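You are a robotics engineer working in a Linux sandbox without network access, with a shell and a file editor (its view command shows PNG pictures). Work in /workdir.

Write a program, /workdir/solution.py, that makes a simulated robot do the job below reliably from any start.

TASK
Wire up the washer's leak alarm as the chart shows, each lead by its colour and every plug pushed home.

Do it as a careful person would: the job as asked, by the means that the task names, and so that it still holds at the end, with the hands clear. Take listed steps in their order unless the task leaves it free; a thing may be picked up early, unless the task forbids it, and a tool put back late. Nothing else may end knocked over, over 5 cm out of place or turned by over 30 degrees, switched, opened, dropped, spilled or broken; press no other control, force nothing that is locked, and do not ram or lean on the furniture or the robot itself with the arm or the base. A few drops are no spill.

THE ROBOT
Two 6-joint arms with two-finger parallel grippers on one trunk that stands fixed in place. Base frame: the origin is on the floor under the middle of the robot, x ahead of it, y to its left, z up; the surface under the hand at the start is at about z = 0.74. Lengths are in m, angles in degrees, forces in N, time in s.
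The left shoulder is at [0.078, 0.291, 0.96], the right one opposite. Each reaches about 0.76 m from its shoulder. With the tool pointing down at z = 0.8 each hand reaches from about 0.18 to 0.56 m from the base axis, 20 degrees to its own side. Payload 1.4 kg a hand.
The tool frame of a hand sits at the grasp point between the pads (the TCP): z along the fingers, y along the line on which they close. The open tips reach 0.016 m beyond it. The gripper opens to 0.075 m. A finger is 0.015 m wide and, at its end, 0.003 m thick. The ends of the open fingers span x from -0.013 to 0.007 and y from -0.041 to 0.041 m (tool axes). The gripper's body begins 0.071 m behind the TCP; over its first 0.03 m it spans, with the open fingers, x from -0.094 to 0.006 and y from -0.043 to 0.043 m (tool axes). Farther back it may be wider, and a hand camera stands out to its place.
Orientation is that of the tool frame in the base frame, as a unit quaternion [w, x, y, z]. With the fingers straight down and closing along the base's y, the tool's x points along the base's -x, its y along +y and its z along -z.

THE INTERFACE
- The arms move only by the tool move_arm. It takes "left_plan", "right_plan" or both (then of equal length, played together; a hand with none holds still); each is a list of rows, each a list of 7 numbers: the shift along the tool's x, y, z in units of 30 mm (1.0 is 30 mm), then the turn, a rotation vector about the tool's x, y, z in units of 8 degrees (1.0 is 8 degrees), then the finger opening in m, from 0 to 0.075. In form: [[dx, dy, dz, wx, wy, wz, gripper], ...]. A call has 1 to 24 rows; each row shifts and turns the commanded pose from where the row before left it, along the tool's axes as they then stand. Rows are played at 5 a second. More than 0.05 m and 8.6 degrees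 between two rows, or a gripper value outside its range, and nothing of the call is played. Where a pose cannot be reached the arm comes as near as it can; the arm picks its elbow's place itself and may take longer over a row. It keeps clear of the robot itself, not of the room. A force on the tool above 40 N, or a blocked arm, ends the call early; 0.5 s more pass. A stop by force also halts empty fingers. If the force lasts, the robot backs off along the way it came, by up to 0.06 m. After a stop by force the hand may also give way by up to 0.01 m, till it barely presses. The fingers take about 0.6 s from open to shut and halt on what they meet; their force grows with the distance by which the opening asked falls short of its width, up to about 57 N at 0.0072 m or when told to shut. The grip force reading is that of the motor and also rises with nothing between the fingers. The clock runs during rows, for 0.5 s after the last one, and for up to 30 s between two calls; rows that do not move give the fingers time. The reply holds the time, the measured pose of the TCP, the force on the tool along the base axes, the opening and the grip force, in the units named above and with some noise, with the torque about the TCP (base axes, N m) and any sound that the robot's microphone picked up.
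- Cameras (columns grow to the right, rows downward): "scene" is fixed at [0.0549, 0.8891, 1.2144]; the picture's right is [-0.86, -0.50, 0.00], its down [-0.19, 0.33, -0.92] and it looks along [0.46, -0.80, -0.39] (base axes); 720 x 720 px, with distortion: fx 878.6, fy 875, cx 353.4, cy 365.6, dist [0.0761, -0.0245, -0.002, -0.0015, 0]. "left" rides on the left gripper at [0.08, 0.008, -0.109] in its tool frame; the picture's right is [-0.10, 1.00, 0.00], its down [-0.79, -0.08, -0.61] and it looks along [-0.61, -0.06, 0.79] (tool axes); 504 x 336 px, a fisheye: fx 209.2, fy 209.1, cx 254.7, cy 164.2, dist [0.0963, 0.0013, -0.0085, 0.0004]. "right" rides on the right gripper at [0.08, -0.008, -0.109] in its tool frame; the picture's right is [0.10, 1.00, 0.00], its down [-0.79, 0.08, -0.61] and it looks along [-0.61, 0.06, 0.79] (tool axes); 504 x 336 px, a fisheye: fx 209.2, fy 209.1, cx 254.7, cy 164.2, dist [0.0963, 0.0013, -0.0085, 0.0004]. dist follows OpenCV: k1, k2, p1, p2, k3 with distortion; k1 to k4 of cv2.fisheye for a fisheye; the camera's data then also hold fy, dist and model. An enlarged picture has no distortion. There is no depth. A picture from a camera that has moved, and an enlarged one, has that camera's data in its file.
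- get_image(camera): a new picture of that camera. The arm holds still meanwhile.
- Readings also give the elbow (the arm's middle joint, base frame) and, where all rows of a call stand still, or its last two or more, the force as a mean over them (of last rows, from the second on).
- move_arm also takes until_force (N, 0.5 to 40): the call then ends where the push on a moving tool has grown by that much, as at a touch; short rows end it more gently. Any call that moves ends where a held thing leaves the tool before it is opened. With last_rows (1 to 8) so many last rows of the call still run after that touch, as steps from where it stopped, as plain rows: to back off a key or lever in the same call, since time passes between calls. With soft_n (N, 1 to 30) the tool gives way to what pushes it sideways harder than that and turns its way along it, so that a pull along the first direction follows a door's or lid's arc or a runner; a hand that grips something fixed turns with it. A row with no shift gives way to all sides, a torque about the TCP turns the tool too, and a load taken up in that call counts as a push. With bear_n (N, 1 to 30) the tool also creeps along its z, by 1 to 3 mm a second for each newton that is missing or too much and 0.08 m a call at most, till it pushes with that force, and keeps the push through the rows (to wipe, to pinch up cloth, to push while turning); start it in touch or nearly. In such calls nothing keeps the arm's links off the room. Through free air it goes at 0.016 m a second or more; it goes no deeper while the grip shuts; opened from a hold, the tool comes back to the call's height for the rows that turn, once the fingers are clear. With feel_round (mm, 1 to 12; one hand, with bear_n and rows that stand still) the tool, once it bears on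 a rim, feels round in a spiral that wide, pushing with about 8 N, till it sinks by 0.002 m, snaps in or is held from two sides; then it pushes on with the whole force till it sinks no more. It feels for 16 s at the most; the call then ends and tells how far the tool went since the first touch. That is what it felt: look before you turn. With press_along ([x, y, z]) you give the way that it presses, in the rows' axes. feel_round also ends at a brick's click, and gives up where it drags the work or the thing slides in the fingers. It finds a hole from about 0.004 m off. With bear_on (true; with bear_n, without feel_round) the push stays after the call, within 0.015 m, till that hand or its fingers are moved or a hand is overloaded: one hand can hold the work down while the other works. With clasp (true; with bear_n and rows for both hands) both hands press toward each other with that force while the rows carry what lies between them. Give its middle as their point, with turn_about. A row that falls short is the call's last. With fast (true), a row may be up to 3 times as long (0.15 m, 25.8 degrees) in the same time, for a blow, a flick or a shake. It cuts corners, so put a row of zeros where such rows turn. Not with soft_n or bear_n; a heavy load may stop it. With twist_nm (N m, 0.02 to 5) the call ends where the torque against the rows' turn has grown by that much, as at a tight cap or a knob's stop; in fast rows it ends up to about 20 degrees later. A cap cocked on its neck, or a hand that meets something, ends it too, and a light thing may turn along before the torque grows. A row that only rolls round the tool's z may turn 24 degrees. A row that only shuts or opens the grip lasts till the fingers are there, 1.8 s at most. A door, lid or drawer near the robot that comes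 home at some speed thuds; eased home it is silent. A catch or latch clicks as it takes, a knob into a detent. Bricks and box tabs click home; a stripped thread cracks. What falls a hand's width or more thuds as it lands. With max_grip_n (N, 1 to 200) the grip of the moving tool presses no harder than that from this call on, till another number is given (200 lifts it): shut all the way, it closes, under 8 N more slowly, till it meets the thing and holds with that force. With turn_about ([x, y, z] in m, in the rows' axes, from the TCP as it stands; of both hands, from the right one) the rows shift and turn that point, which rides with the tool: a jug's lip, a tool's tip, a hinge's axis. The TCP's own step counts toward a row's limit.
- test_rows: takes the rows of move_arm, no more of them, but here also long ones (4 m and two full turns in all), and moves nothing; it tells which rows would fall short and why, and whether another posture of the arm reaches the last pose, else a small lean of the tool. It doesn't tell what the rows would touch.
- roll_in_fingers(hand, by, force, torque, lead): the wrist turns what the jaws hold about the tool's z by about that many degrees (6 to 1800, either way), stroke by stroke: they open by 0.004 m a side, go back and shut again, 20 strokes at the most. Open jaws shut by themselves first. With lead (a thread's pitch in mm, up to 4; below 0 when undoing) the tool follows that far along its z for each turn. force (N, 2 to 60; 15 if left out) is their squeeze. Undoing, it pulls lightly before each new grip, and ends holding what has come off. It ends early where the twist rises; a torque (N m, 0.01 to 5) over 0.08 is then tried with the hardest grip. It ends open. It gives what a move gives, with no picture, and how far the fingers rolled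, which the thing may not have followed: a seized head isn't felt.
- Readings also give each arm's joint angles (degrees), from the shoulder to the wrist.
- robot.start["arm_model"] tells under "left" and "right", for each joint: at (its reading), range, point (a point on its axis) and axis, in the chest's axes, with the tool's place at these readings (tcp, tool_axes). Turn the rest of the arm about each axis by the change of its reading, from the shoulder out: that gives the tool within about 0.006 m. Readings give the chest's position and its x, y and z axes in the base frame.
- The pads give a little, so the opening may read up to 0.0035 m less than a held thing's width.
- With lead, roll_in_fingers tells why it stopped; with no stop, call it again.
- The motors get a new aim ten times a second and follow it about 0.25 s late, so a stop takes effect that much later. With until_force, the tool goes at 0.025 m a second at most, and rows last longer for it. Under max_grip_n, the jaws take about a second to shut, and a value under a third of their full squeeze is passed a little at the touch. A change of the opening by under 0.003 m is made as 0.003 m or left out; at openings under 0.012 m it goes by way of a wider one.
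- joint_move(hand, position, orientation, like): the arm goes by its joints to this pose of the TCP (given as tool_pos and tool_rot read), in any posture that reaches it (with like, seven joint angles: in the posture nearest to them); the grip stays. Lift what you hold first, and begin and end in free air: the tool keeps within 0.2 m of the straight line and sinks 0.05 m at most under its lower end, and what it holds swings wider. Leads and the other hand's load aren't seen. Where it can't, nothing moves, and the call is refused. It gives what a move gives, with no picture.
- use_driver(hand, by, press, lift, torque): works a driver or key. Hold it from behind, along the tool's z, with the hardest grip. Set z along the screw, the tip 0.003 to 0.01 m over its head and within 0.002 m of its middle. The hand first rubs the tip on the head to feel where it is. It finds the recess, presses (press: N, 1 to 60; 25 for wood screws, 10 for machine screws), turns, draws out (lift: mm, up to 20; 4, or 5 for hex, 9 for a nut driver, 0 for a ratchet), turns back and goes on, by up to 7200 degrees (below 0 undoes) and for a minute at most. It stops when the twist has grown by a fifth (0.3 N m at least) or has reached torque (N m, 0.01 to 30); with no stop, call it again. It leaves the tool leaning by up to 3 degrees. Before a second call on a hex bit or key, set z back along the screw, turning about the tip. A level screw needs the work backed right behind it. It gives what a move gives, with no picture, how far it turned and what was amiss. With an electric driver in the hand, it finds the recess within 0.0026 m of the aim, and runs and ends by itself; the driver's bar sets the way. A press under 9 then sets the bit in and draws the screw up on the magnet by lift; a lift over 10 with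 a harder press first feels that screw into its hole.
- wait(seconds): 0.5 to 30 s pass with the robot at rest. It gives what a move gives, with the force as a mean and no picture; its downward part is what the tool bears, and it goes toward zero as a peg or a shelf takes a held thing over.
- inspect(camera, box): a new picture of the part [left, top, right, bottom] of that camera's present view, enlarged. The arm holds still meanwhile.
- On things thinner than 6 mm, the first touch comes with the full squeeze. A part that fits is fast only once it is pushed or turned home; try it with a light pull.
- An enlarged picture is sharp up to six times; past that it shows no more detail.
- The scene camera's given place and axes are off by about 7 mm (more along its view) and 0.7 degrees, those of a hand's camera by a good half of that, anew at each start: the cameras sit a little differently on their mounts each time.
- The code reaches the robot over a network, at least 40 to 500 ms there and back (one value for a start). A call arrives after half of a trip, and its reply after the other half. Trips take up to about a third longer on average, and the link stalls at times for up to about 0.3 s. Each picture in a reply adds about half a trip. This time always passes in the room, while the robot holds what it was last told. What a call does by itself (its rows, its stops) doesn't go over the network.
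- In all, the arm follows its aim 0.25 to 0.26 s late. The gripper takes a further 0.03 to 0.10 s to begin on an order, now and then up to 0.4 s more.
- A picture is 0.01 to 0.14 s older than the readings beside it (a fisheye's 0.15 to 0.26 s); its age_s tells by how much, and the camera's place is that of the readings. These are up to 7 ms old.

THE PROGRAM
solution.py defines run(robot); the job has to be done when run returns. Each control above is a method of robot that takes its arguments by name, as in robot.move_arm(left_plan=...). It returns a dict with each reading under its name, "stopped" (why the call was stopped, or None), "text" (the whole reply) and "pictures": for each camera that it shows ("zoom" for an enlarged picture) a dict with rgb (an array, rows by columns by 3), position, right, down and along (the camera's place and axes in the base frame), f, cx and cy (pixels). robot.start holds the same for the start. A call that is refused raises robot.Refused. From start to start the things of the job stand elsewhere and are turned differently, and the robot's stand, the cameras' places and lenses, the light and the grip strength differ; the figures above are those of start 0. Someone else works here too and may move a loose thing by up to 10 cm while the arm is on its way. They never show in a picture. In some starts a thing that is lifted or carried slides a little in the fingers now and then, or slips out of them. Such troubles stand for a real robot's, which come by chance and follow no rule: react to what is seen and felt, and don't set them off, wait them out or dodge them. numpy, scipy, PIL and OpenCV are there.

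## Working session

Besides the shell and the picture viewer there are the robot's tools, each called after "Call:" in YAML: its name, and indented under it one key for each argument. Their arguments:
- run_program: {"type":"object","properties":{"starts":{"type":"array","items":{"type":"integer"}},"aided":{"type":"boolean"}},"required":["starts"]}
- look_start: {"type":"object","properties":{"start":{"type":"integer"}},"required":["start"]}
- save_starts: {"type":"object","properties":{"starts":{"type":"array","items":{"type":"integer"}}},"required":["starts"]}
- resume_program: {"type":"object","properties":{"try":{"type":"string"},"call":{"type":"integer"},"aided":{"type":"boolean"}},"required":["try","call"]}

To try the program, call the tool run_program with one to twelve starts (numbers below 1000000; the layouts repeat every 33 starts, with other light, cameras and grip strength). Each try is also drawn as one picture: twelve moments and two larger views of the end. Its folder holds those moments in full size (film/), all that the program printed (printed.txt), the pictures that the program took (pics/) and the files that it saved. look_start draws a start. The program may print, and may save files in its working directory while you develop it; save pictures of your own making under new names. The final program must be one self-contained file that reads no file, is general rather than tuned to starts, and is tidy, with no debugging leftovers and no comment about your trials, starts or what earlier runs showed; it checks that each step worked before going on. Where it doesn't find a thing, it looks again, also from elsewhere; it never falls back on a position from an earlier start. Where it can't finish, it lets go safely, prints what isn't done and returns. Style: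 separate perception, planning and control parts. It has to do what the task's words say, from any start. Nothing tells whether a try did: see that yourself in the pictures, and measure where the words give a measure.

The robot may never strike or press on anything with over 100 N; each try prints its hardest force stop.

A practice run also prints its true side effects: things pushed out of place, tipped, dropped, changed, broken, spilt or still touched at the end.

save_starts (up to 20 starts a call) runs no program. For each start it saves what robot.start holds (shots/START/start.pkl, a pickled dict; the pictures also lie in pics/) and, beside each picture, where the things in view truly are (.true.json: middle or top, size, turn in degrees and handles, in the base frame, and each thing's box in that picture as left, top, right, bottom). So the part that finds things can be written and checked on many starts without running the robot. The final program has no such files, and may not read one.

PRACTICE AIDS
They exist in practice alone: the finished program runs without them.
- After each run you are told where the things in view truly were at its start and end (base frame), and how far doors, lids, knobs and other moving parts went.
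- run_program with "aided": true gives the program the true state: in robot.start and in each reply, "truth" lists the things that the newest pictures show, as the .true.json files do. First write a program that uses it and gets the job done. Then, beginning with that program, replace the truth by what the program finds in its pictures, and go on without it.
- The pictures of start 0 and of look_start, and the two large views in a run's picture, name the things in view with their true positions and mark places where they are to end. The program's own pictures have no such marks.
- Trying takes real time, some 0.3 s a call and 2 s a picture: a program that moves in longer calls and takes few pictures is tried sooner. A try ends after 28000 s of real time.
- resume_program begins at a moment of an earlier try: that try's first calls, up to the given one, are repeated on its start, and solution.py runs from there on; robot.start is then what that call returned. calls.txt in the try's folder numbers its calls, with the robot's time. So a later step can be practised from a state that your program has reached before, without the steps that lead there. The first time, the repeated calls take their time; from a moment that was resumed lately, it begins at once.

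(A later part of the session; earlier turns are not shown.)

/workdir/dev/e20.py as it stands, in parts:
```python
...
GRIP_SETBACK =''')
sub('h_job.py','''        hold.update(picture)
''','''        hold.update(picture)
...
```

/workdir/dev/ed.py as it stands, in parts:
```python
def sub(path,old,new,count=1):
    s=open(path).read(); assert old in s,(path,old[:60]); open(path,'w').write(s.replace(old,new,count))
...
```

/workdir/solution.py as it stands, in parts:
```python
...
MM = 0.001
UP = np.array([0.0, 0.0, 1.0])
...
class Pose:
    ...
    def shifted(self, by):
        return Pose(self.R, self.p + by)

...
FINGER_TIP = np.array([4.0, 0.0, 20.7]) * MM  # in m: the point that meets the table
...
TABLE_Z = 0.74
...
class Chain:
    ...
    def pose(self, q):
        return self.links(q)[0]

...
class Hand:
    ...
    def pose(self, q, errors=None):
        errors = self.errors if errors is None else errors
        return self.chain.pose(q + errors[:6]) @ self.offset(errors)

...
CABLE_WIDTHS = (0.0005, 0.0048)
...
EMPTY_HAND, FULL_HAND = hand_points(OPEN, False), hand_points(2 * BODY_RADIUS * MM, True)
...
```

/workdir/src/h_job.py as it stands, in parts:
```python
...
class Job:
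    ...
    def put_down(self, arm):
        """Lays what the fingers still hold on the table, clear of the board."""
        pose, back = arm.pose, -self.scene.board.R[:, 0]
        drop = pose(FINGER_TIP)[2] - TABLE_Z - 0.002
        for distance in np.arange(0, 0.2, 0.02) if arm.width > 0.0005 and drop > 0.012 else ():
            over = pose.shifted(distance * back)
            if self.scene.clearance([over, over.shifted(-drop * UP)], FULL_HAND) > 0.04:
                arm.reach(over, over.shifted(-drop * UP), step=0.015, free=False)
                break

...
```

```bash
cd /workdir && cat src/f_plan.py
```

```text
# ======================================================================================
# Planning: where to look, what to take and which way to go
# ======================================================================================

OPEN = 0.024  # the fingers' opening round a plug
HOVER = 0.045
GRIP_TILTS = np.radians([30, 36])
HELD_TILTS = np.radians([10, 50])  # beyond these, the hand would meet the board or the table at a socket
GRIP_SETBACK = 12.0 * MM  # of the fingertips from a plug's middle, so that the fingers stay off the housings
HARDEST_PUSH = 25.0
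EASY_STRETCH = 0.47
PLUG_WIDTHS = (0.0108, 0.0141)  # what the opening reads with a plug in the fingers
CABLE_WIDTHS = (0.0005, 0.0048)
SOCKET_SURROUNDINGS = np.array([(0, y, z) for y in (-0.12, 0.12) for z in (-0.02, 0.04)])

# Where to pinch a lead: a point, the direction towards the plug's pin, and how far behind the plug's middle it is.
Handle = namedtuple("Handle", "point yaw behind")
Grasp = namedtuple("Grasp", "hand handle yaw tilt")


def hand_points(opening, holding):
    """Points of the hand (finger frame) that must keep clear of things."""
    levels = FINGER_CORNERS.reshape(-1, 4, 3) + [0, opening / MM / 2, 0]
    finger = np.linspace(levels[:-1], levels[1:], 4).reshape(-1, 3) * MM
    parts = [finger, finger * [1, -1, 1]] + [Solid(Pose(), part).lattice(0.025) for part in HAND_PARTS]
    if holding:
        parts.append(held_pose(-2.5 * MM, 15.5 * MM, GRIP_TILTS[0])(patch(range(-30, 15, 11), (5,))))
    return np.vstack(parts)


EMPTY_HAND, FULL_HAND = hand_points(OPEN, False), hand_points(2 * BODY_RADIUS * MM, True)


def pinch_pose(point, yaw, tilt, setback=GRIP_SETBACK):
    """The fingers astride a point, their lowest corner a plug's radius below it and set back from it."""
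    axes = tool_axes(yaw, tilt)
    return Pose(axes, point - setback * heading(yaw) - BODY_RADIUS * MM * UP - axes @ FINGER_TIP)


def grasp_pose(grasp):
    return pinch_pose(grasp.handle.point, grasp.yaw, grasp.tilt, 2 * MM if grasp.handle.behind else GRIP_SETBACK)


def lying_hold(fingers, middle):
    """The pose, between fingers that stand on the table, of a plug that lies with its middle about there."""
    x, _, z = fingers.inv([*middle[:2], fingers(FINGER_TIP)[2] + BODY_RADIUS * MM])
    return held_pose(x, z, np.arcsin(-fingers.R[2, 0]))


def setback_of(hold):
    """How far the fingertips are behind the middle of a held plug."""
    return -(hold.pose.inv(FINGER_TIP)[0] + BODY_LENGTH / 2 * MM)


def aiming(seat, hold, standoff, offset=(0, 0)):
    """The fingers' pose that puts a held plug's tip this far in front of a socket, and so much to its left and up."""
    return seat @ Pose(p=[-standoff - PIN_LENGTH[hold.colour] * MM, *offset]) @ hold.pose.inv


def stretch(hand, points, yaws, tilt):
    """Roughly how far the wrist is from the shoulder in many grasps at once; endless where the arm cannot be so."""
    wrist = points - (0.22 * np.sin(tilt) - 0.02) * heading(yaws) + (0.22 * np.cos(tilt) + 0.03) * UP
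    away = wrist - hand.chain.points[1]
    distance = np.linalg.norm(away, axis=-1)
    possible = (distance > 0.17) & (distance < 0.525) & (np.abs(wrap(yaws - yaw_of(away))) < np.radians(85))
    return np.where(possible, distance, np.inf)


class Scene:
    """What is known of the work place."""

    def __init__(self, calibration):
        self.calibration, self.hands = calibration, calibration.hands
        self.chart, self.wiring = None, {}
        self.plugged = {}  # for each socket with a plug in it: whether that is known to be home
        self.views = []  # of the table, the newest first
        self.overlaps = set()  # pairs of colours whose first lead was seen on top of the second
        self.snags = []  # points at which taking a lead went wrong or did not help
        self.missed_places = []  # to which a plug was brought in vain

    @property
    def board(self):
        return self.calibration.board

    def seat(self, socket, board=None):
        """The pose of a plug that is home in this socket."""
        return (board or self.board) @ Pose(p=[0, SOCKETS[socket].y * MM, 0])

    def sockets(self, colour, filled=False):
        return [socket for socket in self.wiring[colour] if (socket in self.plugged) == filled]

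    def span(self, colour):
        """Where along the board a lead's two sockets are."""
        return np.sort([SOCKETS[socket].y for socket in self.wiring[colour]]) * MM

    def pens(self, other, colour, points):
        """Whether the other lead, once plugged in, fences in these points and this one is too short to go round it."""
        (low, high), (x, y, _) = self.span(other), self.board.inv(points).T
        apart = abs((low + high) / 2 - self.span(colour).mean()) > 0.78 * CABLE_LENGTH
        return apart & (y > low - 0.01) & (y < high + 0.01) & (x > -0.15)

    def penned(self, colour, points):
        return sum(self.pens(other, colour, points) for other in self.wiring if not self.sockets(other))

    def behind_board(self, point):
        x, y, _ = self.board.inv(point) / MM
        (_, right, _), (back, left, _) = BOARD_PARTS[0]
        return x > back and right - 10 < y < left + 10

    def solids(self):
        board = self.board
        solids = [Solid(board, part) for part in BOARD_PARTS]
        solids += [Solid(self.seat(socket, board), [(-40, -7, -7), (0, 7, 7)]) for socket in self.plugged]
        return solids + ([Solid(self.chart, CHART_SOLID)] if self.chart else [])

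    def clearance(self, poses, body=EMPTY_HAND):
        points = np.vstack([pose(body) for pose in poses])
        return min(solid.distance(points).min() for solid in self.solids())

    def bareness(self, points):
        """How bare the table was at these points when they were last seen (0 where never)."""
        bare = np.zeros(points.shape[:-1])
        for view in self.views[::-1]:
            bare = np.where(view.at(view.shown, points) > 0.99, view.at(view.bare, points), bare)
        return bare

    def clutter(self, view, colour, handle):
        raised = [each for each in self.wiring if self.sockets(each, True)]
        return view.clutter(colour, handle.point, handle.yaw, 3.0 if handle.behind else BODY_RADIUS, raised)

    def trouble(self, plug, handle):
        """How ill-suited a place on a plug's lead is for the fingers."""
        snags = sum(np.linalg.norm(point - handle.point) < 0.025 for point in self.snags)
        penned = self.penned(plug.colour, handle.point)
        return self.clutter(plug.view, plug.colour, handle) + 0.04 * snags + 0.15 * penned

    def viewpoints(self, point, distances, elevations, yaw=0.0, hands=None):
        """Hands and joint readings that show a point below the fingers, the best first."""
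        hands = hands or sorted(self.hands, key=lambda hand: np.linalg.norm(hand.chain.shoulder - point))
        for elevation in np.radians(elevations):
            for hand in hands:
                for distance in distances:
                    axes = tool_axes(yaw, np.radians(77) - elevation)
                    eye = point - distance * (np.cos(elevation) * heading(yaw) - np.sin(elevation) * UP)
                    pose = Pose(axes, eye - axes @ hand.fingers.inv.p)
                    q = hand.posture(pose, 0.1, 48) if eye[0] > 0.16 else None
                    if q is not None and self.clearance([pose]) > 0.025:
                        yield hand, q

    def route(self, hand, q_from, q_to, holding=False):
        """Joint readings to pass through on a free way; a held lead stays low and goes round the board."""
        start, goal, board = hand.pose(q_from), hand.pose(q_to), self.board
        body = FULL_HAND if holding else EMPTY_HAND
        needed = min(0.025, self.clearance([start, goal], body) - 2 * MM)
        a, b = board.inv([start.p, goal.p])
        ways = [[]]
        if holding:
            side = max(a[1], 0.36) if a[1] > 0 else min(a[1], -0.435)
            if a[0] > -0.05:
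                ways = [board([(min(b[0], -0.1), a[1], a[2])])] + ways
            ways += [board([(a[0] + dx, side, a[2] + dz), (min(b[0], -0.1), side, a[2] + dz)])
                     for dz in (0, 0.03, 0.06) for dx in (0, -0.05)]
        ways += [[(p[0] - back, p[1], max(p[2], TABLE_Z + height)) for p in (start.p, goal.p)]
                 for height in (0.11, 0.16, 0.22) for back in (0, 0.05, 0.1)]
        for way in ways:
            lengths = np.cumsum(np.linalg.norm(np.diff([start.p, *way, goal.p], axis=0), axis=1)) + 1e-9
            blends = [q_from + share * (q_to - q_from) for share in lengths[:-1] / lengths[-1]]
            stops = [hand.solve(Pose(hand.pose(q).R, p), q) for q, p in zip(blends, way)] + [q_to]
            if any(q is None for q in stops):
                continue
            poses = [hand.pose(q) for pair in zip([q_from] + stops, stops) for q in hand.line(*pair, 0.02)]
            if self.clearance(poses, body) >= needed:
                return stops
        return None

    def can_grasp(self, grasp):
        pose = grasp_pose(grasp)
        for each in (pose.shifted(HOVER * UP), pose.shifted(0.008 * (heading(grasp.yaw) - UP)), pose):
            q = grasp.hand.posture(each, 0.12, 27)
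            if q is None:
                return False
        way = [pose.shifted(share * HOVER * UP) for share in (0, 0.5, 1)]
        return grasp.hand.trunk_gap(q) > 7 * MM and self.clearance(way) > 5 * MM

    def can_push(self, hand, socket, tilt):
        seat = self.seat(socket)
        middle = seat([-BODY_LENGTH / 2 * MM, 0, 0])
        q = hand.posture(pinch_pose(middle, yaw_of(seat.R[:, 0]), tilt), 0.3, 55)
        return q is not None and hand.chain.allows(q + hand.strain(q, middle, HARDEST_PUSH * seat.R[:, 0]), 0.1)

    def crossing(self, plug, plugs, socket):
        """How much a lead's ends would have to cross each other if this plug went first, and to this socket."""
        others = [other for other in self.sockets(plug.colour) if other != socket]
        if not others:
            return 0.0
        mate = next((other for other in plugs if other is not plug), plug)
        own, mate = self.board.inv([plug.middle, mate.middle])[:, 1]
        here, there = SOCKETS[socket].y * MM, SOCKETS[others[0]].y * MM
        return 0.7 * ramp((here - mate) * np.sign(there - here), -0.02, 0.08) + 0.3 * ((mate - own) * (mate - here) < 0)

    def plan_connection(self, plugs, most_trouble):
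        """The best way to take one of these plugs to a socket: a grasp and the socket; or None."""
        options = []
        for plug in plugs:
            handle = body_of(plug)
            trouble = self.trouble(plug, handle)
            for socket in self.sockets(plug.colour) if trouble <= most_trouble and plug.score else ():
                place = self.seat(socket).p
                cost = 3 * trouble + self.crossing(plug, plugs, socket) + np.linalg.norm(place - plug.middle)
                options += [(cost + 2 * (tilt - GRIP_TILTS[0]) + abs(place[1] - hand.chain.shoulder[1]),
                             Grasp(hand, handle, plug.yaw, tilt), socket)
                            for hand in self.hands for tilt in GRIP_TILTS]
        for _, grasp, socket in sorted(options, key=lambda option: option[0]):
            if self.can_grasp(grasp) and self.can_push(grasp.hand, socket, grasp.tilt):
                return grasp, socket
        return None

    def slack(self, colour, points, behind=0.0):
        """Whether a lead's other end, if plugged in, lets a handle go to these points without a tug."""
        distances = [np.linalg.norm(points - self.seat(socket)([-0.05, 0, 0]), axis=1)
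                     for socket in self.sockets(colour, True)]
        return np.max([np.zeros(len(points))] + distances, 0) < max(CABLE_LENGTH - behind - 0.1, 0.01)

    def on_table(self, points, margin=0.0):
        """Whether these points are within the part of the table that is used for laying leads down."""
        y = self.board.inv(points)[:, 1]
        return (points[:, 0] > 0.31 - margin / 3) & (y > -0.501 - margin) & (y < 0.461 + margin)

    def resting_places(self, colour):
        """Points on the table to which a plug of this colour can be brought."""
        places = self.board(np.array([(x, y, -SOCKET_HEIGHT + BODY_RADIUS) for x in range(-220, 121, 20)
                                      for y in range(-500, 501, 20) if x < -75 or not -430 < y < 350]) * MM)
        return places[self.on_table(places) & self.slack(colour, places)]

    def plan_shift(self, plugs):
        """How to bring one of these plugs to a better place: a grasp, where it ends, and that place; or None."""
        options, possible = [option for plug in plugs for option in self.shifts_of(plug, plugs)], {}
        for _, grasp, end, turn, place in sorted(options, key=lambda option: option[0]):
            if id(grasp) not in possible:
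                possible[id(grasp)] = self.can_grasp(grasp)
            final = grasp._replace(handle=grasp.handle._replace(point=end), yaw=grasp.yaw + turn)
            if possible[id(grasp)] and self.can_grasp(final):
                return grasp, final, place
        return None

    def shifts_of(self, plug, plugs):
        """Promising moves of a plug: their cost, the grasp, where that ends and how turned, and the plug's place."""
        places = self.resting_places(plug.colour)
        places = places[np.linalg.norm(places - plug.middle, axis=1) > 0.035]
        goals = [(hand, self.seat(socket).p) for hand, socket in product(self.hands, self.sockets(plug.colour))
                 if self.can_push(hand, socket, GRIP_TILTS[0])]
        crowding = 1 - self.bareness(places[:, None] + patch(range(-30, 31, 5), range(3, 39, 5))).mean(1)
        in_vain = sum(np.linalg.norm(places - place, axis=1) < 0.04 for place in self.missed_places)
        drawback = (8 * crowding + 0.3 * in_vain + self.penned(plug.colour, places)
                    + 0.3 * awkwardness(places, plug.yaw, self.hands, goals) - 5 * self.behind_board(plug.middle))
        for handle in handles_of(plug, plugs):
            base = drawback + 8 * self.trouble(plug, handle) + 1.5 * handle.behind
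            grasps = list(self.grasps_of(handle))
            for ends, turns, yaws in outcomes(handle, plug, places):
                cost = (base + 1.5 * np.linalg.norm(ends - handle.point, axis=1) + 0.05 * np.abs(turns)
                        + 0.15 * np.abs(wrap(yaws)) + awkwardness(places, yaws, self.hands, goals))
                allowed = self.on_table(ends, 0.03) & self.slack(plug.colour, ends, handle.behind)
                for grasp, effort in grasps:
                    easy = stretch(grasp.hand, ends, grasp.yaw + turns, grasp.tilt) < EASY_STRETCH
                    ranked = np.argsort(np.where(allowed & easy, cost, np.inf))[:np.sum(allowed & easy)]
                    for k in ranked[:25:4]:
                        yield cost[k] + effort, grasp, ends[k], turns[k], places[k]

    def grasps_of(self, handle):
        """Ways to pinch a handle, each with what it costs. It may also lie slantwise between the fingers."""
        slants, dislike = ((0.0, -0.35, 0.35, -0.7, 0.7), 0.7) if handle.behind else ((0.0, -0.25, 0.25), 6.0)
        for hand, slant, about, tilt in product(self.hands, slants, (0.0, np.pi), np.radians([15, 22, 30, 37])):
            yaw = handle.yaw + slant + about
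            needed = stretch(hand, handle.point, yaw, tilt)
            if needed < np.inf:
                effort = dislike * abs(slant) + 0.03 * about + 0.3 * tilt + 25 * max(needed - EASY_STRETCH, 0)
                yield Grasp(hand, handle, yaw, tilt), effort


def awkwardness(places, yaws, hands, goals):
    """How far plugs at these places are from being easily taken, by one of the goals' hands, to its socket."""
    beyond = {hand: stretch(hand, places, yaws, GRIP_TILTS[0]) > 0.48 for hand in hands}
    ways = [np.linalg.norm(places - goal, axis=1) + 0.8 * beyond[hand] for hand, goal in goals]
    return np.min(ways + [np.full(len(places), 9.0)], 0) + 0.8 * np.all(list(beyond.values()), 0)


def body_of(plug):
    return Handle(plug.middle, plug.yaw, 0.0)


def cable_handles(plug):
    cable = cable_of(plug)
    return [Handle(cable[k], yaw_of(cable[k - 2] - cable[k + 2]), 0.02 + 5 * MM * k)
            for k in range(4, len(cable) - 2, 2)]


def handles_of(plug, plugs):
    """The places where this plug's lead may be pinched, also those that are only found from its other end."""
    handles = [body_of(plug)] * bool(plug.score) + cable_handles(plug)
    farther = [Handle(point, yaw + np.pi, CABLE_LENGTH + 0.04 - behind)
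               for mate in plugs if mate is not plug for point, yaw, behind in cable_handles(mate)]
    known = max([handle.behind for handle in handles], default=0.0)
    return handles + [handle for handle in farther if known < handle.behind < 0.26]


def outcomes(handle, plug, places):
    """Ways to bring a plug to each of these places: where the handle goes, its turn, and the plug's heading there.

    A plug follows a handle close behind it rigidly, and trails after one that is farther off.
    """
    if handle.behind < 0.065:
        for turn in np.radians(np.arange(-60, 61, 30) if handle.behind else np.arange(-150, 151, 30)):
            turns = np.full(len(places), turn)
            yield places + rot(UP * turn) @ (handle.point - plug.middle), turns, plug.yaw + turns
    else:
        trailing = yaw_of(plug.middle - places)
        pulled = np.linalg.norm(places - plug.middle, axis=1)
        yaws = trailing + wrap(plug.yaw - trailing) * np.exp(-pulled / 0.08)
        yield places - handle.behind * heading(trailing), np.clip(wrap(trailing - handle.yaw), -1.2, 1.2), yaws
```

```bash
cd /workdir && sed -n 296,314p runs/052_start1005/log.txt | cut -c1-260; grep -n "ROBOT" runs/05[2357]_*/log.txt | cut -c1-200 | head -30; grep -c "did not get where" runs/05[2357]_*/log.txt | grep -v ":0"
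```

```text
[340 p127]   wiggle F 20 ['snap'] encgap 0.3 w 13.0
[346 p128]   locate_face 21 marks [' siren', 'siren'] e 0.55
[346 p128]   measure_gap -0.1
[349 p129]   survey [ 0.54 -0.17] yel 0.356,-0.122 -168 s0.93 c0.21
[351 p130]   survey [ 0.64 -0.27] bla 0.470,-0.216 -32 s1.08 c0.02
[353 p131]   survey [ 0.38 -0.31] bla 0.467,-0.214 -36 s0.97 c0.02; yel 0.358,-0.119 8 s1.24 c0.17
[355 p132]   survey [ 0.34 -0.02] yel 0.350,-0.037 8 s1.14 c0.19; yel 0.368,-0.120 8 s1.04 c0.22
[355 p132] shift ===== black right [ 0.417 -0.18 ] yaw -33 tilt 30 behind 0.060 TO  [ 0.348 -0.081] yaw -3  plug [ 0.41 -0.09]
[358 p133]   settle [-0.4  0.5 -0.8] [-0.   0.1 -0.1]
[361 p134]   touch -2:-0.5/5.8 -6:-0.8/7.1 fwd 0.3
[362 p134]   grip w 2.2 z 19.0 F [-1.6, 0.6, 7.0]
[365 p134] PRINT Trying again: the right arm did not get where it was sent
[366 p134]   ROBOT move_arm stopped in row 7 (right hand): the force on the tool passed its limit at 40 N (the reading []
[371 p135]   survey [ 0.44 -0.32] yel 0.362,-0.118 12 s1.32 c0.10
[373 p136]   survey [ 0.38 -0.31] yel 0.365,-0.115 12 s1.36 c0.13
[375 p137]   survey [ 0.64 -0.27] 
[377 p138]   survey [ 0.34 -0.02] yel 0.365,-0.120 8 s1.32 c0.05; yel 0.349,-0.036 8 s1.14 c0.19
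[380 p139]   survey [0.35 0.03] yel 0.343,-0.033 8 s1.19 c0.21; yel 0.361,-0.116 8 s1.17 c0.13
[380 p139]   far_end [ 0.4274 -0.1756  0.7469] -42
runs/052_start1003/log.txt:72:[75 p36]   ROBOT move_arm stopped in row 8 (left hand): the arm was blocked; the commanded pose is now the measured  []
runs/052_start1005/log.txt:308:[366 p134]   ROBOT move_arm stopped in row 7 (right hand): the force on the tool passed its limit at 40 N (the reading []
runs/052_start1007/log.txt:15:[33 p13]   ROBOT move_arm stopped in row 1 (left hand): the force on the tool passed its limit at 40 N (the readings []
runs/053_start1013/log.txt:475:[629 p220]   ROBOT move_arm  ["right hand out of reach, approached as far as the arm can: row 19 (row 19: the arm would meet the robot's body; short by 0.005 m and 2.0 d
runs/053_start1016/log.txt:414:[465 p174]   ROBOT move_arm stopped in row 8 (right hand): the held thing left the tool; the commanded pose is now the []
runs/053_start1017/log.txt:515:[581 p220]   ROBOT move_arm stopped in row 9 (right hand): the arm was blocked; the commanded pose is now the measured []
runs/053_start1020/log.txt:536:[582 p226]   ROBOT move_arm stopped in row 9 (right hand): the arm was blocked; the commanded pose is now the measured []
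runs/055_start1024/log.txt:454:[618 p236]   ROBOT move_arm stopped in row 10 (right hand): the arm was blocked; the commanded pose is now the measure []
runs/055_start1024/log.txt:456:[619 p236]   ROBOT move_arm stopped in row 9 (right hand): the arm was blocked; the commanded pose is now the measured []
runs/052_start1005/log.txt:1
runs/052_start1009/log.txt:2
runs/052_start1011/log.txt:1
runs/055_start1035/log.txt:2
```

```bash
cd /workdir && cat dev/ed.py && cat > dev/e21.py <<'EOF'
import sys; sys.path.insert(0,'../dev')
from ed import *
sub('h_job.py','''        drop = pose(FINGER_TIP)[2] - TABLE_Z - 0.002
''','''        drop = pose(FINGER_TIP)[2] - TABLE_Z - 0.002
        body, room = (FULL_HAND, 0.04) if arm.width > CABLE_WIDTHS[1] else (EMPTY_HAND, 4 * MM)
''')
sub('h_job.py','''over.shifted(-drop * UP)], FULL_HAND) > 0.04:''','''over.shifted(-drop * UP)], body) > room:''')
EOF
(cd src && python ../dev/e21.py) && grep -n -A11 "def put_down" src/h_job.py && dev/build.sh && python dev/unused.py; diff <(cat dev/src_054/*.py) solution.py
```

```text
def sub(path,old,new,count=1):
    s=open(path).read(); assert old in s,(path,old[:60]); open(path,'w').write(s.replace(old,new,count))
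def between(path,a,b,new):
    s=open(path).read(); i=s.index(a); j=s.index(b,i) if b else len(s); open(path,'w').write(s[:i]+new+s[j:])
258:    def put_down(self, arm):
259-        """Lays what the fingers still hold on the table, clear of the board."""
260-        pose, back = arm.pose, -self.scene.board.R[:, 0]
261-        drop = pose(FINGER_TIP)[2] - TABLE_Z - 0.002
262-        body, room = (FULL_HAND, 0.04) if arm.width > CABLE_WIDTHS[1] else (EMPTY_HAND, 4 * MM)
263-        for distance in np.arange(0, 0.2, 0.02) if arm.width > 0.0005 and drop > 0.012 else ():
264-            over = pose.shifted(distance * back)
265-            if self.scene.clearance([over, over.shifted(-drop * UP)], body) > room:
266-                arm.reach(over, over.shifted(-drop * UP), step=0.015, free=False)
267-                break
268-
269-    def withdraw(self):
2290 solution.py
unused top ['__matmul__', '__call__']
locate_chart {'row'}
attrs never read []
long [] trail []
3blank 0 end ' {setback}")\n    job.finish()\n'
[]
624a625,629
>     @property
>     def tilt(self):
>         """How far the fingers lean when the plug is level."""
>         return np.arctan2(self.pose.R[2, 0], -self.pose.R[0, 0])
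> 
629c634,635
<         if min(fit.front, fit.rear) < (0.7 if slipped else 0.5):
---
>         faint = self.looked is not None and fit.seen < 0.55  # as a black plug is before a black housing
>         if faint or min(fit.front, fit.rear) < (0.7 if slipped else 0.5):
1145a1152
> HELD_TILTS = np.radians([10, 50])  # beyond these, the hand would meet the board or the table at a socket
1407,1409c1414,1416
<         """Ways to pinch a handle, each with what it costs. A cable may also run slantwise between the fingers."""
<         slants = (0.0, -0.35, 0.35, -0.7, 0.7) if handle.behind else (0.0,)
<         for hand, slant, about, tilt in product(self.hands, slants, (0.0, np.pi), np.radians([15, 30, 37])):
---
>         """Ways to pinch a handle, each with what it costs. It may also lie slantwise between the fingers."""
>         slants, dislike = ((0.0, -0.35, 0.35, -0.7, 0.7), 0.7) if handle.behind else ((0.0, -0.25, 0.25), 6.0)
>         for hand, slant, about, tilt in product(self.hands, slants, (0.0, np.pi), np.radians([15, 22, 30, 37])):
1413c1420
<                 effort = 0.7 * abs(slant) + 0.03 * about + 0.3 * tilt + 25 * max(needed - EASY_STRETCH, 0)
---
>                 effort = dislike * abs(slant) + 0.03 * about + 0.3 * tilt + 25 * max(needed - EASY_STRETCH, 0)
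1642c1649
< TOUCH, LIGHT_PUSH, LIGHT_PULL, FIRM_PULL = 2.5, 6.0, 4.0, 16.0
---
> TOUCH, LIGHT_PUSH, LIGHT_PULL, FIRM_PULLS = 2.5, 6.0, 4.0, (16.0, 22.0)
1656c1663,1664
<         self.failures, self.shifts, self.dead_ends = Counter(), Counter(), Counter()
---
>         self.failures, self.dead_ends = Counter(), Counter()
>         self.shifts_begun, self.shifts_done = Counter(), Counter()
1898a1907
>         body, room = (FULL_HAND, 0.04) if arm.width > CABLE_WIDTHS[1] else (EMPTY_HAND, 4 * MM)
1901c1910
<             if self.scene.clearance([over, over.shifted(-drop * UP)], FULL_HAND) > 0.04:
---
>             if self.scene.clearance([over, over.shifted(-drop * UP)], body) > room:
1916a1926
>         self.shifts_begun[colour] += 1
1924a1935
>         self.shifts_done[colour] += 1
1934a1946,1947
>         if not HELD_TILTS[0] < hold.tilt < HELD_TILTS[1]:
>             raise Setback(f"the {hold.colour} plug has turned in the fingers")
2133a2147,2155
>         self.doubtful.add(socket)
>         for pull in FIRM_PULLS:
>             with suppress(Setback):
>                 self.wiggle(arm, hold, seat @ hold.pose.inv, seat, -pull)
>             if "pop" in arm.sounds:
>                 break
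>         else:
>             self.let_go(arm)
>             raise Setback(f"the {colour} plug holds fast in the {socket} socket")
2135d2156
<         self.wiggle(arm, hold, seat @ hold.pose.inv, seat, -FIRM_PULL)
2137d2157
<         self.look_at_held(arm, hold)
2140a2161,2163
>         self.look_at_held(arm, hold)
>         if hold.looked is None:
>             raise Setback(f"the {colour} plug does not sit well in the fingers")
2170,2171c2193,2195
<         stranded = self.shifts[colour] < 3 and any(self.scene.behind_board(plug.middle) for plug in plugs)
<         plan = None if stranded else self.scene.plan_connection(plugs, 0.06 + 0.05 * self.shifts[colour])
---
>         stranded = (self.shifts_begun[colour] < 9 and self.shifts_done[colour] < 4
>                     and any(self.scene.behind_board(plug.middle) for plug in plugs))
>         plan = None if stranded else self.scene.plan_connection(plugs, 0.06 + 0.05 * self.shifts_begun[colour])
2176d2199
<                 self.shifts[colour] += 1
2183c2206
<         self.shifts[colour] = self.dead_ends[colour] = 0
---
>         self.shifts_begun[colour] = self.shifts_done[colour] = self.dead_ends[colour] = 0
```

```bash
cd /workdir && cp -r src dev/src_058 && cp solution.py dev/final_058.py && grep -n "open(\|pickle\|truth" solution.py
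```

```text
(no output)
```

Call:
run_program:
  starts: [1036,1037,1038,1039,1040,1041,1042,1043,1044,1045,1046,1047]

```text
start 1036: the program ran to its end; ended at 874 s after 624 calls; force stops 1, the hardest at 42 N; side effects: none; picture: runs/058_start1036/film.png
truly, at the start (base frame, m): blue lead middle [0.259, 0.172, 0.743]; blue plug middle [0.369, 0.223, 0.747], turned -87.0 degrees; blue plug middle [0.373, 0.131, 0.747], turned -87.0 degrees; red lead middle [0.5, 0.377, 0.743]; red plug middle [0.596, 0.445, 0.747], turned -74.0 degrees; red plug middle [0.621, 0.356, 0.747], turned -74.0 degrees; yellow lead middle [0.247, -0.188, 0.743]; yellow plug middle [0.325, -0.096, 0.747], turned -63.0 degrees; yellow plug middle [0.367, -0.178, 0.747], turned -63.0 degrees; green lead middle [0.311, 0.064, 0.743]; green plug middle [0.432, 0.067, 0.747], turned -111.0 degrees; green plug middle [0.399, -0.018, 0.747], turned -111.0 degrees; black lead middle [0.457, -0.38, 0.743]; black plug middle [0.575, -0.36, 0.747], turned -103.0 degrees; black plug middle [0.553, -0.45, 0.747], turned -103.0 degrees
truly, at the end (base frame, m): blue lead middle [0.371, 0.185, 0.766]; blue plug middle [0.474, 0.282, 0.778], turned -90.0 degrees; blue plug middle [0.474, 0.136, 0.778], turned -90.0 degrees; red lead middle [0.381, 0.129, 0.772]; red plug middle [0.474, 0.096, 0.778], turned -90.0 degrees; red plug middle [0.474, 0.2, 0.778], turned 89.0 degrees; yellow lead middle [0.367, -0.016, 0.758]; yellow plug middle [0.474, 0.056, 0.778], turned -90.0 degrees; yellow plug middle [0.474, -0.087, 0.778], turned -90.0 degrees; green lead middle [0.384, -0.113, 0.762]; green plug middle [0.474, 0.016, 0.778], turned -90.0 degrees; green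 plug middle [0.474, -0.243, 0.778], turned -90.0 degrees; black lead middle [0.366, -0.094, 0.76]; black plug middle [0.472, -0.024, 0.778], turned -90.0 degrees; black plug middle [0.472, -0.165, 0.778], turned -90.0 degrees
Trying again: the left arm did not get where it was sent
Trying again: the fingers came down on something
Trying again: no room for the fingers at the red lead
Trying again: stopped in row 9 (right hand): the force on the tool passed its limit at 42 N (the readings are from after the stop)
Trying again: no room for the fingers at the black lead
Trying again: the black plug does not sit well in the fingers
All leads are plugged in as the chart shows.

start 1037: the program ran to its end; ended at 979 s after 581 calls; force stops 0; side effects: none; picture: runs/058_start1037/film.png
truly, at the start (base frame, m): blue lead middle [0.316, 0.242, 0.743]; blue plug middle [0.418, 0.307, 0.747], turned -80.0 degrees; blue plug middle [0.434, 0.217, 0.747], turned -80.0 degrees; red lead middle [0.514, 0.505, 0.743]; red plug middle [0.634, 0.521, 0.747], turned -105.0 degrees; yellow lead middle [0.249, 0.007, 0.744]; yellow plug middle [0.359, 0.056, 0.747], turned -86.0 degrees; yellow plug middle [0.363, -0.035, 0.747], turned -88.0 degrees; green lead middle [0.276, 0.029, 0.743]; green plug middle [0.367, 0.099, 0.747], turned -81.0 degrees; green plug middle [0.4, 0.012, 0.747], turned -75.0 degrees; black lead middle [0.544, -0.374, 0.743]; black plug middle [0.63, -0.293, 0.747], turned -69.0 degrees; black plug middle [0.662, -0.379, 0.747], turned -69.0 degrees; wiring chart middle [0.714, 0.187, 0.873], turned -91.0 degrees
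truly, at the end (base frame, m): blue lead middle [0.367, 0.261, 0.758]; blue plug middle [0.474, 0.332, 0.778], turned -90.0 degrees; blue plug middle [0.474, 0.186, 0.778], turned -90.0 degrees; red lead middle [0.372, 0.207, 0.779]; red plug middle [0.474, 0.146, 0.778], turned -90.0 degrees; red plug middle [0.474, 0.25, 0.778], turned -92.0 degrees; yellow lead middle [0.366, 0.034, 0.759]; yellow plug middle [0.474, 0.106, 0.778], turned -90.0 degrees; yellow plug middle [0.474, -0.037, 0.778], turned -90.0 degrees; green lead middle [0.383, -0.063, 0.762]; green plug middle [0.474, 0.066, 0.778], turned -90.0 degrees; green plug middle [0.474, -0.193, 0.778], turned -91.0 degrees; black lead middle [0.368, -0.031, 0.76]; black plug middle [0.472, 0.026, 0.778], turned -90.0 degrees; black plug middle [0.472, -0.115, 0.778], turned -90.0 degrees
All leads are plugged in as the chart shows.

start 1038: the program ran to its end; ended at 1041 s after 745 calls; force stops 0; side effects: none; picture: runs/058_start1038/film.png
truly, at the start (base frame, m): blue lead middle [0.275, 0.218, 0.743]; blue plug middle [0.378, 0.278, 0.747], turned -82.0 degrees; blue plug middle [0.393, 0.188, 0.747], turned -85.0 degrees; red lead middle [0.339, 0.427, 0.743]; red plug middle [0.4, 0.531, 0.747], turned -53.0 degrees; red plug middle [0.456, 0.457, 0.747], turned -53.0 degrees; yellow lead middle [0.242, -0.099, 0.743]; yellow plug middle [0.349, -0.042, 0.747], turned -84.0 degrees; yellow plug middle [0.358, -0.133, 0.747], turned -84.0 degrees; green lead middle [0.309, 0.119, 0.743]; green plug middle [0.428, 0.145, 0.747], turned -97.0 degrees; green plug middle [0.41, 0.055, 0.747], turned -101.0 degrees; black lead middle [0.521, -0.28, 0.743]; black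 plug middle [0.64, -0.254, 0.747], turned -105.0 degrees; black plug middle [0.617, -0.343, 0.747], turned -105.0 degrees
truly, at the end (base frame, m): blue lead middle [0.367, 0.259, 0.759]; blue plug middle [0.474, 0.332, 0.778], turned -90.0 degrees; blue plug middle [0.474, 0.186, 0.778], turned -90.0 degrees; red lead middle [0.364, 0.196, 0.76]; red plug middle [0.474, 0.25, 0.778], turned -90.0 degrees; red plug middle [0.474, 0.146, 0.778], turned -90.0 degrees; yellow lead middle [0.367, 0.036, 0.758]; yellow plug middle [0.474, 0.106, 0.778], turned -90.0 degrees; yellow plug middle [0.474, -0.037, 0.778], turned -90.0 degrees; green lead middle [0.384, -0.06, 0.765]; green plug middle [0.474, 0.066, 0.778], turned -89.0 degrees; green plug middle [0.474, -0.193, 0.778], turned -90.0 degrees; black lead middle [0.375, -0.039, 0.772]; black plug middle [0.472, -0.115, 0.778], turned 90.0 degrees; black plug middle [0.472, 0.026, 0.777], turned -89.0 degrees
Trying again: the left arm did not get where it was sent
All leads are plugged in as the chart shows.

start 1039: the program ran to its end; ended at 1042 s after 579 calls; force stops 0; side effects: none; picture: runs/058_start1039/film.png
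truly, at the start (base frame, m): blue lead middle [0.325, 0.149, 0.743]; blue plug middle [0.436, 0.196, 0.747], turned -90.0 degrees; blue plug middle [0.437, 0.104, 0.747], turned -90.0 degrees; red lead middle [0.378, 0.486, 0.743]; red plug middle [0.499, 0.49, 0.747], turned -111.0 degrees; red plug middle [0.466, 0.404, 0.747], turned -111.0 degrees; yellow lead middle [0.325, -0.133, 0.743]; yellow plug middle [0.423, -0.063, 0.747], turned -77.0 degrees; yellow plug middle [0.444, -0.152, 0.747], turned -77.0 degrees; green lead middle [0.359, 0.013, 0.743]; green plug middle [0.467, 0.067, 0.747], turned -86.0 degrees; green plug middle [0.473, -0.025, 0.747], turned -86.0 degrees; black lead middle [0.575, -0.386, 0.743]; black plug middle [0.672, -0.317, 0.747], turned -77.0 degrees; black plug middle [0.692, -0.407, 0.747], turned -77.0 degrees
truly, at the end (base frame, m): blue lead middle [0.417, 0.209, 0.759]; blue plug middle [0.524, 0.282, 0.778], turned -90.0 degrees; blue plug middle [0.524, 0.136, 0.778], turned -90.0 degrees; red lead middle [0.415, 0.153, 0.773]; red plug middle [0.524, 0.096, 0.778], turned -90.0 degrees; red plug middle [0.524, 0.2, 0.778], turned 90.0 degrees; yellow lead middle [0.417, -0.016, 0.758]; yellow plug middle [0.524, 0.056, 0.778], turned -90.0 degrees; yellow plug middle [0.524, -0.087, 0.778], turned -90.0 degrees; green lead middle [0.434, -0.11, 0.762]; green plug middle [0.524, 0.016, 0.778], turned -90.0 degrees; green plug middle [0.524, -0.243, 0.778], turned -91.0 degrees; black lead middle [0.416, -0.093, 0.76]; black plug middle [0.522, -0.024, 0.778], turned -90.0 degrees; black plug middle [0.522, -0.165, 0.778], turned -90.0 degrees
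All leads are plugged in as the chart shows.

start 1040: the program ran to its end; ended at 954 s after 530 calls; force stops 0; side effects: none; picture: runs/058_start1040/film.png
truly, at the start (base frame, m): blue lead middle [0.305, 0.11, 0.743]; blue plug middle [0.396, 0.19, 0.747], turned -71.0 degrees; blue plug middle [0.426, 0.104, 0.747], turned -71.0 degrees; red lead middle [0.509, 0.49, 0.743]; red plug middle [0.629, 0.471, 0.747], turned -122.0 degrees; yellow lead middle [0.297, -0.192, 0.743]; yellow plug middle [0.377, -0.101, 0.747], turned -64.0 degrees; yellow plug middle [0.418, -0.184, 0.747], turned -64.0 degrees; green lead middle [0.289, -0.024, 0.743]; green plug middle [0.395, 0.034, 0.747], turned -84.0 degrees; green plug middle [0.405, -0.058, 0.747], turned -84.0 degrees; black lead middle [0.317, -0.358, 0.743]; black plug middle [0.426, -0.311, 0.747], turned -89.0 degrees; black plug middle [0.427, -0.403, 0.747], turned -89.0 degrees
truly, at the end (base frame, m): blue lead middle [0.366, 0.209, 0.759]; blue plug middle [0.474, 0.282, 0.778], turned -90.0 degrees; blue plug middle [0.474, 0.136, 0.778], turned -90.0 degrees; red lead middle [0.364, 0.146, 0.759]; red plug middle [0.474, 0.2, 0.778], turned -89.0 degrees; red plug middle [0.474, 0.096, 0.778], turned -90.0 degrees; yellow lead middle [0.367, -0.02, 0.759]; yellow plug middle [0.474, 0.056, 0.778], turned -90.0 degrees; yellow plug middle [0.474, -0.087, 0.778], turned -90.0 degrees; green lead middle [0.383, -0.11, 0.765]; green plug middle [0.474, 0.016, 0.778], turned -90.0 degrees; green plug middle [0.474, -0.243, 0.778], turned -90.0 degrees; black lead middle [0.367, -0.093, 0.758]; black plug middle [0.472, -0.024, 0.778], turned -90.0 degrees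; black plug middle [0.472, -0.165, 0.778], turned -90.0 degrees
All leads are plugged in as the chart shows.

start 1041: the program ran to its end; ended at 922 s after 588 calls; force stops 0; side effects: none; picture: runs/058_start1041/film.png
truly, at the start (base frame, m): blue lead middle [0.264, 0.167, 0.743]; blue plug middle [0.382, 0.191, 0.747], turned -101.0 degrees; blue plug middle [0.365, 0.101, 0.747], turned -101.0 degrees; red lead middle [0.523, 0.354, 0.743]; red plug middle [0.602, 0.404, 0.747], turned -59.0 degrees; red plug middle [0.65, 0.325, 0.747], turned -59.0 degrees; yellow lead middle [0.273, -0.168, 0.743]; yellow plug middle [0.359, -0.083, 0.747], turned -68.0 degrees; yellow plug middle [0.394, -0.168, 0.747], turned -68.0 degrees; green lead middle [0.322, 0.039, 0.743]; green plug middle [0.432, 0.098, 0.747], turned -89.0 degrees; green plug middle [0.433, 0.007, 0.747], turned -89.0 degrees; black lead middle [0.339, -0.347, 0.743]; black plug middle [0.396, -0.242, 0.747], turned -52.0 degrees; black plug middle [0.453, -0.314, 0.747], turned -52.0 degrees; wiring chart middle [0.717, -0.039, 0.873], turned -85.0 degrees
truly, at the end (base frame, m): blue lead middle [0.367, 0.209, 0.759]; blue plug middle [0.474, 0.282, 0.778], turned -90.0 degrees; blue plug middle [0.474, 0.136, 0.778], turned -90.0 degrees; red lead middle [0.376, 0.185, 0.76]; red plug middle [0.474, 0.2, 0.778], turned -90.0 degrees; red plug middle [0.474, 0.096, 0.778], turned -90.0 degrees; yellow lead middle [0.366, -0.016, 0.759]; yellow plug middle [0.474, 0.056, 0.778], turned -90.0 degrees; yellow plug middle [0.474, -0.087, 0.778], turned -90.0 degrees; green lead middle [0.383, -0.118, 0.764]; green plug middle [0.474, 0.016, 0.778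], turned -90.0 degrees; green plug middle [0.474, -0.243, 0.778], turned -91.0 degrees; black lead middle [0.366, -0.095, 0.759]; black plug middle [0.472, -0.024, 0.778], turned -90.0 degrees; black plug middle [0.471, -0.165, 0.778], turned -90.0 degrees
Trying again: the fingers did not get a clean hold
All leads are plugged in as the chart shows.

start 1042: the program ran to its end; ended at 889 s after 685 calls; force stops 0; side effects: none; picture: runs/058_start1042/film.png
truly, at the start (base frame, m): blue lead middle [0.313, 0.117, 0.743]; blue plug middle [0.434, 0.111, 0.747], turned -115.0 degrees; blue plug middle [0.394, 0.027, 0.747], turned -115.0 degrees; red lead middle [0.559, 0.378, 0.743]; red plug middle [0.655, 0.447, 0.747], turned -74.0 degrees; red plug middle [0.681, 0.358, 0.747], turned -74.0 degrees; yellow lead middle [0.332, -0.113, 0.743]; yellow plug middle [0.449, -0.081, 0.747], turned -97.0 degrees; yellow plug middle [0.437, -0.172, 0.747], turned -97.0 degrees; green lead middle [0.363, 0.0, 0.743]; green plug middle [0.474, 0.048, 0.747], turned -89.0 degrees; green plug middle [0.476, -0.044, 0.747], turned -89.0 degrees; black lead middle [0.387, -0.349, 0.743]; black plug middle [0.459, -0.255, 0.747], turned -60.0 degrees; black plug middle [0.505, -0.334, 0.747], turned -60.0 degrees
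truly, at the end (base frame, m): blue lead middle [0.421, 0.192, 0.761]; blue plug middle [0.524, 0.282, 0.778], turned -90.0 degrees; blue plug middle [0.524, 0.136, 0.778], turned -90.0 degrees; red lead middle [0.425, 0.145, 0.768]; red plug middle [0.524, 0.096, 0.778], turned -90.0 degrees; red plug middle [0.524, 0.2, 0.778], turned -88.0 degrees; yellow lead middle [0.42, -0.037, 0.76]; yellow plug middle [0.524, 0.056, 0.778], turned -90.0 degrees; yellow plug middle [0.524, -0.087, 0.778], turned -90.0 degrees; green lead middle [0.433, -0.113, 0.766]; green plug middle [0.524, 0.016, 0.778], turned -90.0 degrees; green plug middle [0.524, -0.243, 0.778], turned -91.0 degrees; black lead middle [0.42, -0.073, 0.758]; black plug middle [0.522, -0.024, 0.778], turned -91.0 degrees; black plug middle [0.521, -0.164, 0.778], turned -92.0 degrees
Trying again: the fingers came down on something
Trying again: the left arm did not get where it was sent
Trying again: the left arm did not get where it was sent
Trying again: the fingers did not get a clean hold
All leads are plugged in as the chart shows.

start 1043: the program ran to its end; ended at 1009 s after 707 calls; force stops 0; side effects: none; picture: runs/058_start1043/film.png
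truly, at the start (base frame, m): blue lead middle [0.244, -0.014, 0.744]; blue plug middle [0.335, 0.06, 0.747], turned -74.0 degrees; blue plug middle [0.364, -0.011, 0.747], turned -68.0 degrees; red lead middle [0.426, 0.46, 0.743]; red plug middle [0.544, 0.437, 0.747], turned -123.0 degrees; red plug middle [0.494, 0.36, 0.747], turned -123.0 degrees; yellow lead middle [0.288, -0.238, 0.743]; yellow plug middle [0.388, -0.17, 0.747], turned -78.0 degrees; yellow plug middle [0.407, -0.26, 0.747], turned -78.0 degrees; green lead middle [0.317, -0.005, 0.743]; green plug middle [0.429, 0.039, 0.747], turned -90.0 degrees; green plug middle [0.429, -0.053, 0.747], turned -88.0 degrees; black lead middle [0.364, -0.374, 0.743]; black plug middle [0.479, -0.4, 0.747], turned -125.0 degrees; black plug middle [0.426, -0.475, 0.747], turned -125.0 degrees; wiring chart middle [0.7, 0.043, 0.873], turned -90.0 degrees
truly, at the end (base frame, m): blue lead middle [0.382, 0.131, 0.765]; blue plug middle [0.474, 0.232, 0.778], turned -90.0 degrees; blue plug middle [0.474, 0.086, 0.778], turned 90.0 degrees; red lead middle [0.367, 0.111, 0.76]; red plug middle [0.474, 0.15, 0.778], turned -90.0 degrees; red plug middle [0.474, 0.046, 0.778], turned -90.0 degrees; yellow lead middle [0.367, -0.067, 0.759]; yellow plug middle [0.474, 0.006, 0.778], turned -90.0 degrees; yellow plug middle [0.474, -0.137, 0.778], turned -90.0 degrees; green lead middle [0.383, -0.163, 0.763]; green plug middle [0.474, -0.034, 0.778], turned -90.0 degrees; green plug middle [0.474, -0.293, 0.778], turned -91.0 degrees; black lead middle [0.368, -0.152, 0.755]; black plug middle [0.471, -0.074, 0.778], turned -89.0 degrees; black plug middle [0.472, -0.215, 0.778], turned -90.0 degrees
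Trying again: the fingers did not get a clean hold
Trying again: the fingers came down on something
All leads are plugged in as the chart shows.

start 1044: the program ran to its end; ended at 981 s after 631 calls; force stops 0; side effects: none; picture: runs/058_start1044/film.png
truly, at the start (base frame, m): blue lead middle [0.346, 0.183, 0.743]; blue plug middle [0.45, 0.244, 0.747], turned -82.0 degrees; blue plug middle [0.463, 0.153, 0.747], turned -82.0 degrees; red lead middle [0.553, 0.541, 0.743]; red plug middle [0.669, 0.509, 0.747], turned -128.0 degrees; red plug middle [0.612, 0.436, 0.747], turned -128.0 degrees; yellow lead middle [0.279, -0.011, 0.744]; yellow plug middle [0.378, 0.059, 0.747], turned -74.0 degrees; yellow plug middle [0.398, -0.03, 0.747], turned -78.0 degrees; green lead middle [0.323, 0.075, 0.743]; green plug middle [0.451, 0.109, 0.747], turned -96.0 degrees; green plug middle [0.415, 0.012, 0.747], turned -93.0 degrees; black lead middle [0.548, -0.277, 0.743]; black plug middle [0.668, -0.246, 0.747], turned -104.0 degrees; black plug middle [0.645, -0.335, 0.747], turned -104.0 degrees
truly, at the end (base frame, m): blue lead middle [0.417, 0.259, 0.759]; blue plug middle [0.524, 0.332, 0.778], turned -90.0 degrees; blue plug middle [0.524, 0.186, 0.778], turned -90.0 degrees; red lead middle [0.414, 0.196, 0.759]; red plug middle [0.524, 0.25, 0.778], turned -90.0 degrees; red plug middle [0.524, 0.146, 0.778], turned -90.0 degrees; yellow lead middle [0.418, 0.021, 0.759]; yellow plug middle [0.524, 0.106, 0.778], turned -90.0 degrees; yellow plug middle [0.524, -0.037, 0.778], turned -90.0 degrees; green lead middle [0.434, -0.066, 0.762]; green plug middle [0.524, 0.066, 0.778], turned -89.0 degrees; green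 plug middle [0.524, -0.193, 0.778], turned -91.0 degrees; black lead middle [0.42, -0.044, 0.774]; black plug middle [0.522, -0.115, 0.778], turned 91.0 degrees; black plug middle [0.522, 0.026, 0.778], turned -90.0 degrees
Trying again: the left arm did not get where it was sent
All leads are plugged in as the chart shows.

start 1045: the program ran to its end; ended at 1047 s after 560 calls; force stops 0; side effects: none; picture: runs/058_start1045/film.png
truly, at the start (base frame, m): blue lead middle [0.315, 0.24, 0.743]; blue plug middle [0.434, 0.219, 0.747], turned -123.0 degrees; blue plug middle [0.385, 0.141, 0.747], turned -123.0 degrees; red lead middle [0.385, 0.521, 0.743]; red plug middle [0.504, 0.5, 0.747], turned -122.0 degrees; red plug middle [0.454, 0.422, 0.747], turned -122.0 degrees; yellow lead middle [0.304, -0.111, 0.743]; yellow plug middle [0.415, -0.063, 0.747], turned -89.0 degrees; yellow plug middle [0.416, -0.155, 0.747], turned -89.0 degrees; green lead middle [0.281, 0.095, 0.743]; green plug middle [0.401, 0.082, 0.747], turned -119.0 degrees; green plug middle [0.357, 0.001, 0.747], turned -119.0 degrees; black lead middle [0.476, -0.389, 0.743]; black plug middle [0.578, -0.328, 0.747], turned -82.0 degrees; black plug middle [0.591, -0.419, 0.747], turned -82.0 degrees
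truly, at the end (base frame, m): blue lead middle [0.367, 0.208, 0.759]; blue plug middle [0.474, 0.282, 0.778], turned -90.0 degrees; blue plug middle [0.474, 0.136, 0.778], turned -90.0 degrees; red lead middle [0.364, 0.148, 0.759]; red plug middle [0.474, 0.2, 0.778], turned -90.0 degrees; red plug middle [0.474, 0.096, 0.778], turned -90.0 degrees; yellow lead middle [0.367, -0.016, 0.758]; yellow plug middle [0.474, 0.056, 0.778], turned -90.0 degrees; yellow plug middle [0.474, -0.087, 0.778], turned -90.0 degrees; green lead middle [0.385, -0.111, 0.76]; green plug middle [0.474, 0.016, 0.778], turned -90.0 degrees; green plug middle [0.474, -0.243, 0.778], turned -90.0 degrees; black lead middle [0.37, -0.102, 0.771]; black plug middle [0.472, -0.165, 0.778], turned 89.0 degrees; black plug middle [0.472, -0.024, 0.778], turned -89.0 degrees
All leads are plugged in as the chart shows.

start 1046: the program ran to its end; ended at 951 s after 698 calls; force stops 0; side effects: none; picture: runs/058_start1046/film.png
truly, at the start (base frame, m): blue lead middle [0.265, 0.089, 0.743]; blue plug middle [0.384, 0.111, 0.747], turned -102.0 degrees; blue plug middle [0.365, 0.021, 0.747], turned -102.0 degrees; red lead middle [0.575, 0.228, 0.747]; red plug middle [0.657, 0.25, 0.747], turned -70.0 degrees; red plug middle [0.688, 0.163, 0.747], turned -70.0 degrees; yellow lead middle [0.312, -0.247, 0.743]; yellow plug middle [0.413, -0.181, 0.747], turned -79.0 degrees; yellow plug middle [0.43, -0.272, 0.747], turned -79.0 degrees; green lead middle [0.29, -0.082, 0.743]; green plug middle [0.399, -0.029, 0.747], turned -86.0 degrees; green plug middle [0.405, -0.12, 0.747], turned -86.0 degrees; black lead middle [0.509, -0.429, 0.743]; black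 plug middle [0.626, -0.389, 0.747], turned -100.0 degrees; black plug middle [0.61, -0.48, 0.747], turned -100.0 degrees; wiring chart middle [0.743, -0.124, 0.873], turned -92.0 degrees
truly, at the end (base frame, m): blue lead middle [0.367, 0.109, 0.759]; blue plug middle [0.474, 0.182, 0.778], turned -90.0 degrees; blue plug middle [0.474, 0.036, 0.778], turned -90.0 degrees; red lead middle [0.38, 0.028, 0.785]; red plug middle [0.474, -0.004, 0.778], turned -90.0 degrees; red plug middle [0.474, 0.1, 0.778], turned 90.0 degrees; yellow lead middle [0.366, -0.115, 0.759]; yellow plug middle [0.474, -0.044, 0.778], turned -90.0 degrees; yellow plug middle [0.474, -0.187, 0.778], turned -90.0 degrees; green lead middle [0.386, -0.226, 0.765]; green plug middle [0.474, -0.084, 0.778], turned -90.0 degrees; green plug middle [0.474, -0.343, 0.778], turned -90.0 degrees; black lead middle [0.382, -0.198, 0.768]; black plug middle [0.472, -0.124, 0.778], turned 90.0 degrees; black plug middle [0.472, -0.265, 0.778], turned 90.0 degrees
All leads are plugged in as the chart shows.

start 1047: the program ran to its end; ended at 1163 s after 668 calls; force stops 0; side effects: none; picture: runs/058_start1047/film.png
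truly, at the start (base frame, m): blue lead middle [0.308, 0.127, 0.743]; blue plug middle [0.429, 0.139, 0.747], turned -106.0 degrees; blue plug middle [0.403, 0.051, 0.747], turned -106.0 degrees; red lead middle [0.516, 0.368, 0.743]; red plug middle [0.636, 0.381, 0.747], turned -106.0 degrees; red plug middle [0.611, 0.293, 0.747], turned -106.0 degrees; yellow lead middle [0.269, -0.178, 0.743]; yellow plug middle [0.384, -0.201, 0.747], turned -122.0 degrees; yellow plug middle [0.342, -0.276, 0.747], turned -124.0 degrees; green lead middle [0.305, -0.06, 0.743]; green plug middle [0.409, -0.01, 0.747], turned -90.0 degrees; green plug middle [0.424, -0.1, 0.747], turned -86.0 degrees; black lead middle [0.548, -0.473, 0.743]; black plug middle [0.624, -0.382, 0.747], turned -63.0 degrees; black plug middle [0.666, -0.463, 0.747], turned -63.0 degrees
truly, at the end (base frame, m): blue lead middle [0.367, 0.109, 0.759]; blue plug middle [0.474, 0.182, 0.778], turned -90.0 degrees; blue plug middle [0.474, 0.036, 0.778], turned -90.0 degrees; red lead middle [0.364, 0.047, 0.759]; red plug middle [0.474, 0.1, 0.778], turned -90.0 degrees; red plug middle [0.474, -0.004, 0.778], turned -90.0 degrees; yellow lead middle [0.366, -0.114, 0.759]; yellow plug middle [0.474, -0.044, 0.778], turned -90.0 degrees; yellow plug middle [0.474, -0.187, 0.778], turned -90.0 degrees; green lead middle [0.39, -0.219, 0.767]; green plug middle [0.474, -0.084, 0.778], turned -90.0 degrees; green plug middle [0.474, -0.343, 0.778], turned -90.0 degrees; black lead middle [0.378, -0.199, 0.773]; black plug middle [0.472, -0.265, 0.778], turned -89.0 degrees; black plug middle [0.472, -0.124, 0.778], turned -89.0 degrees
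Trying again: the right arm did not get where it was sent
Trying again: the black lead is not where it was seen
All leads are plugged in as the chart shows.
```

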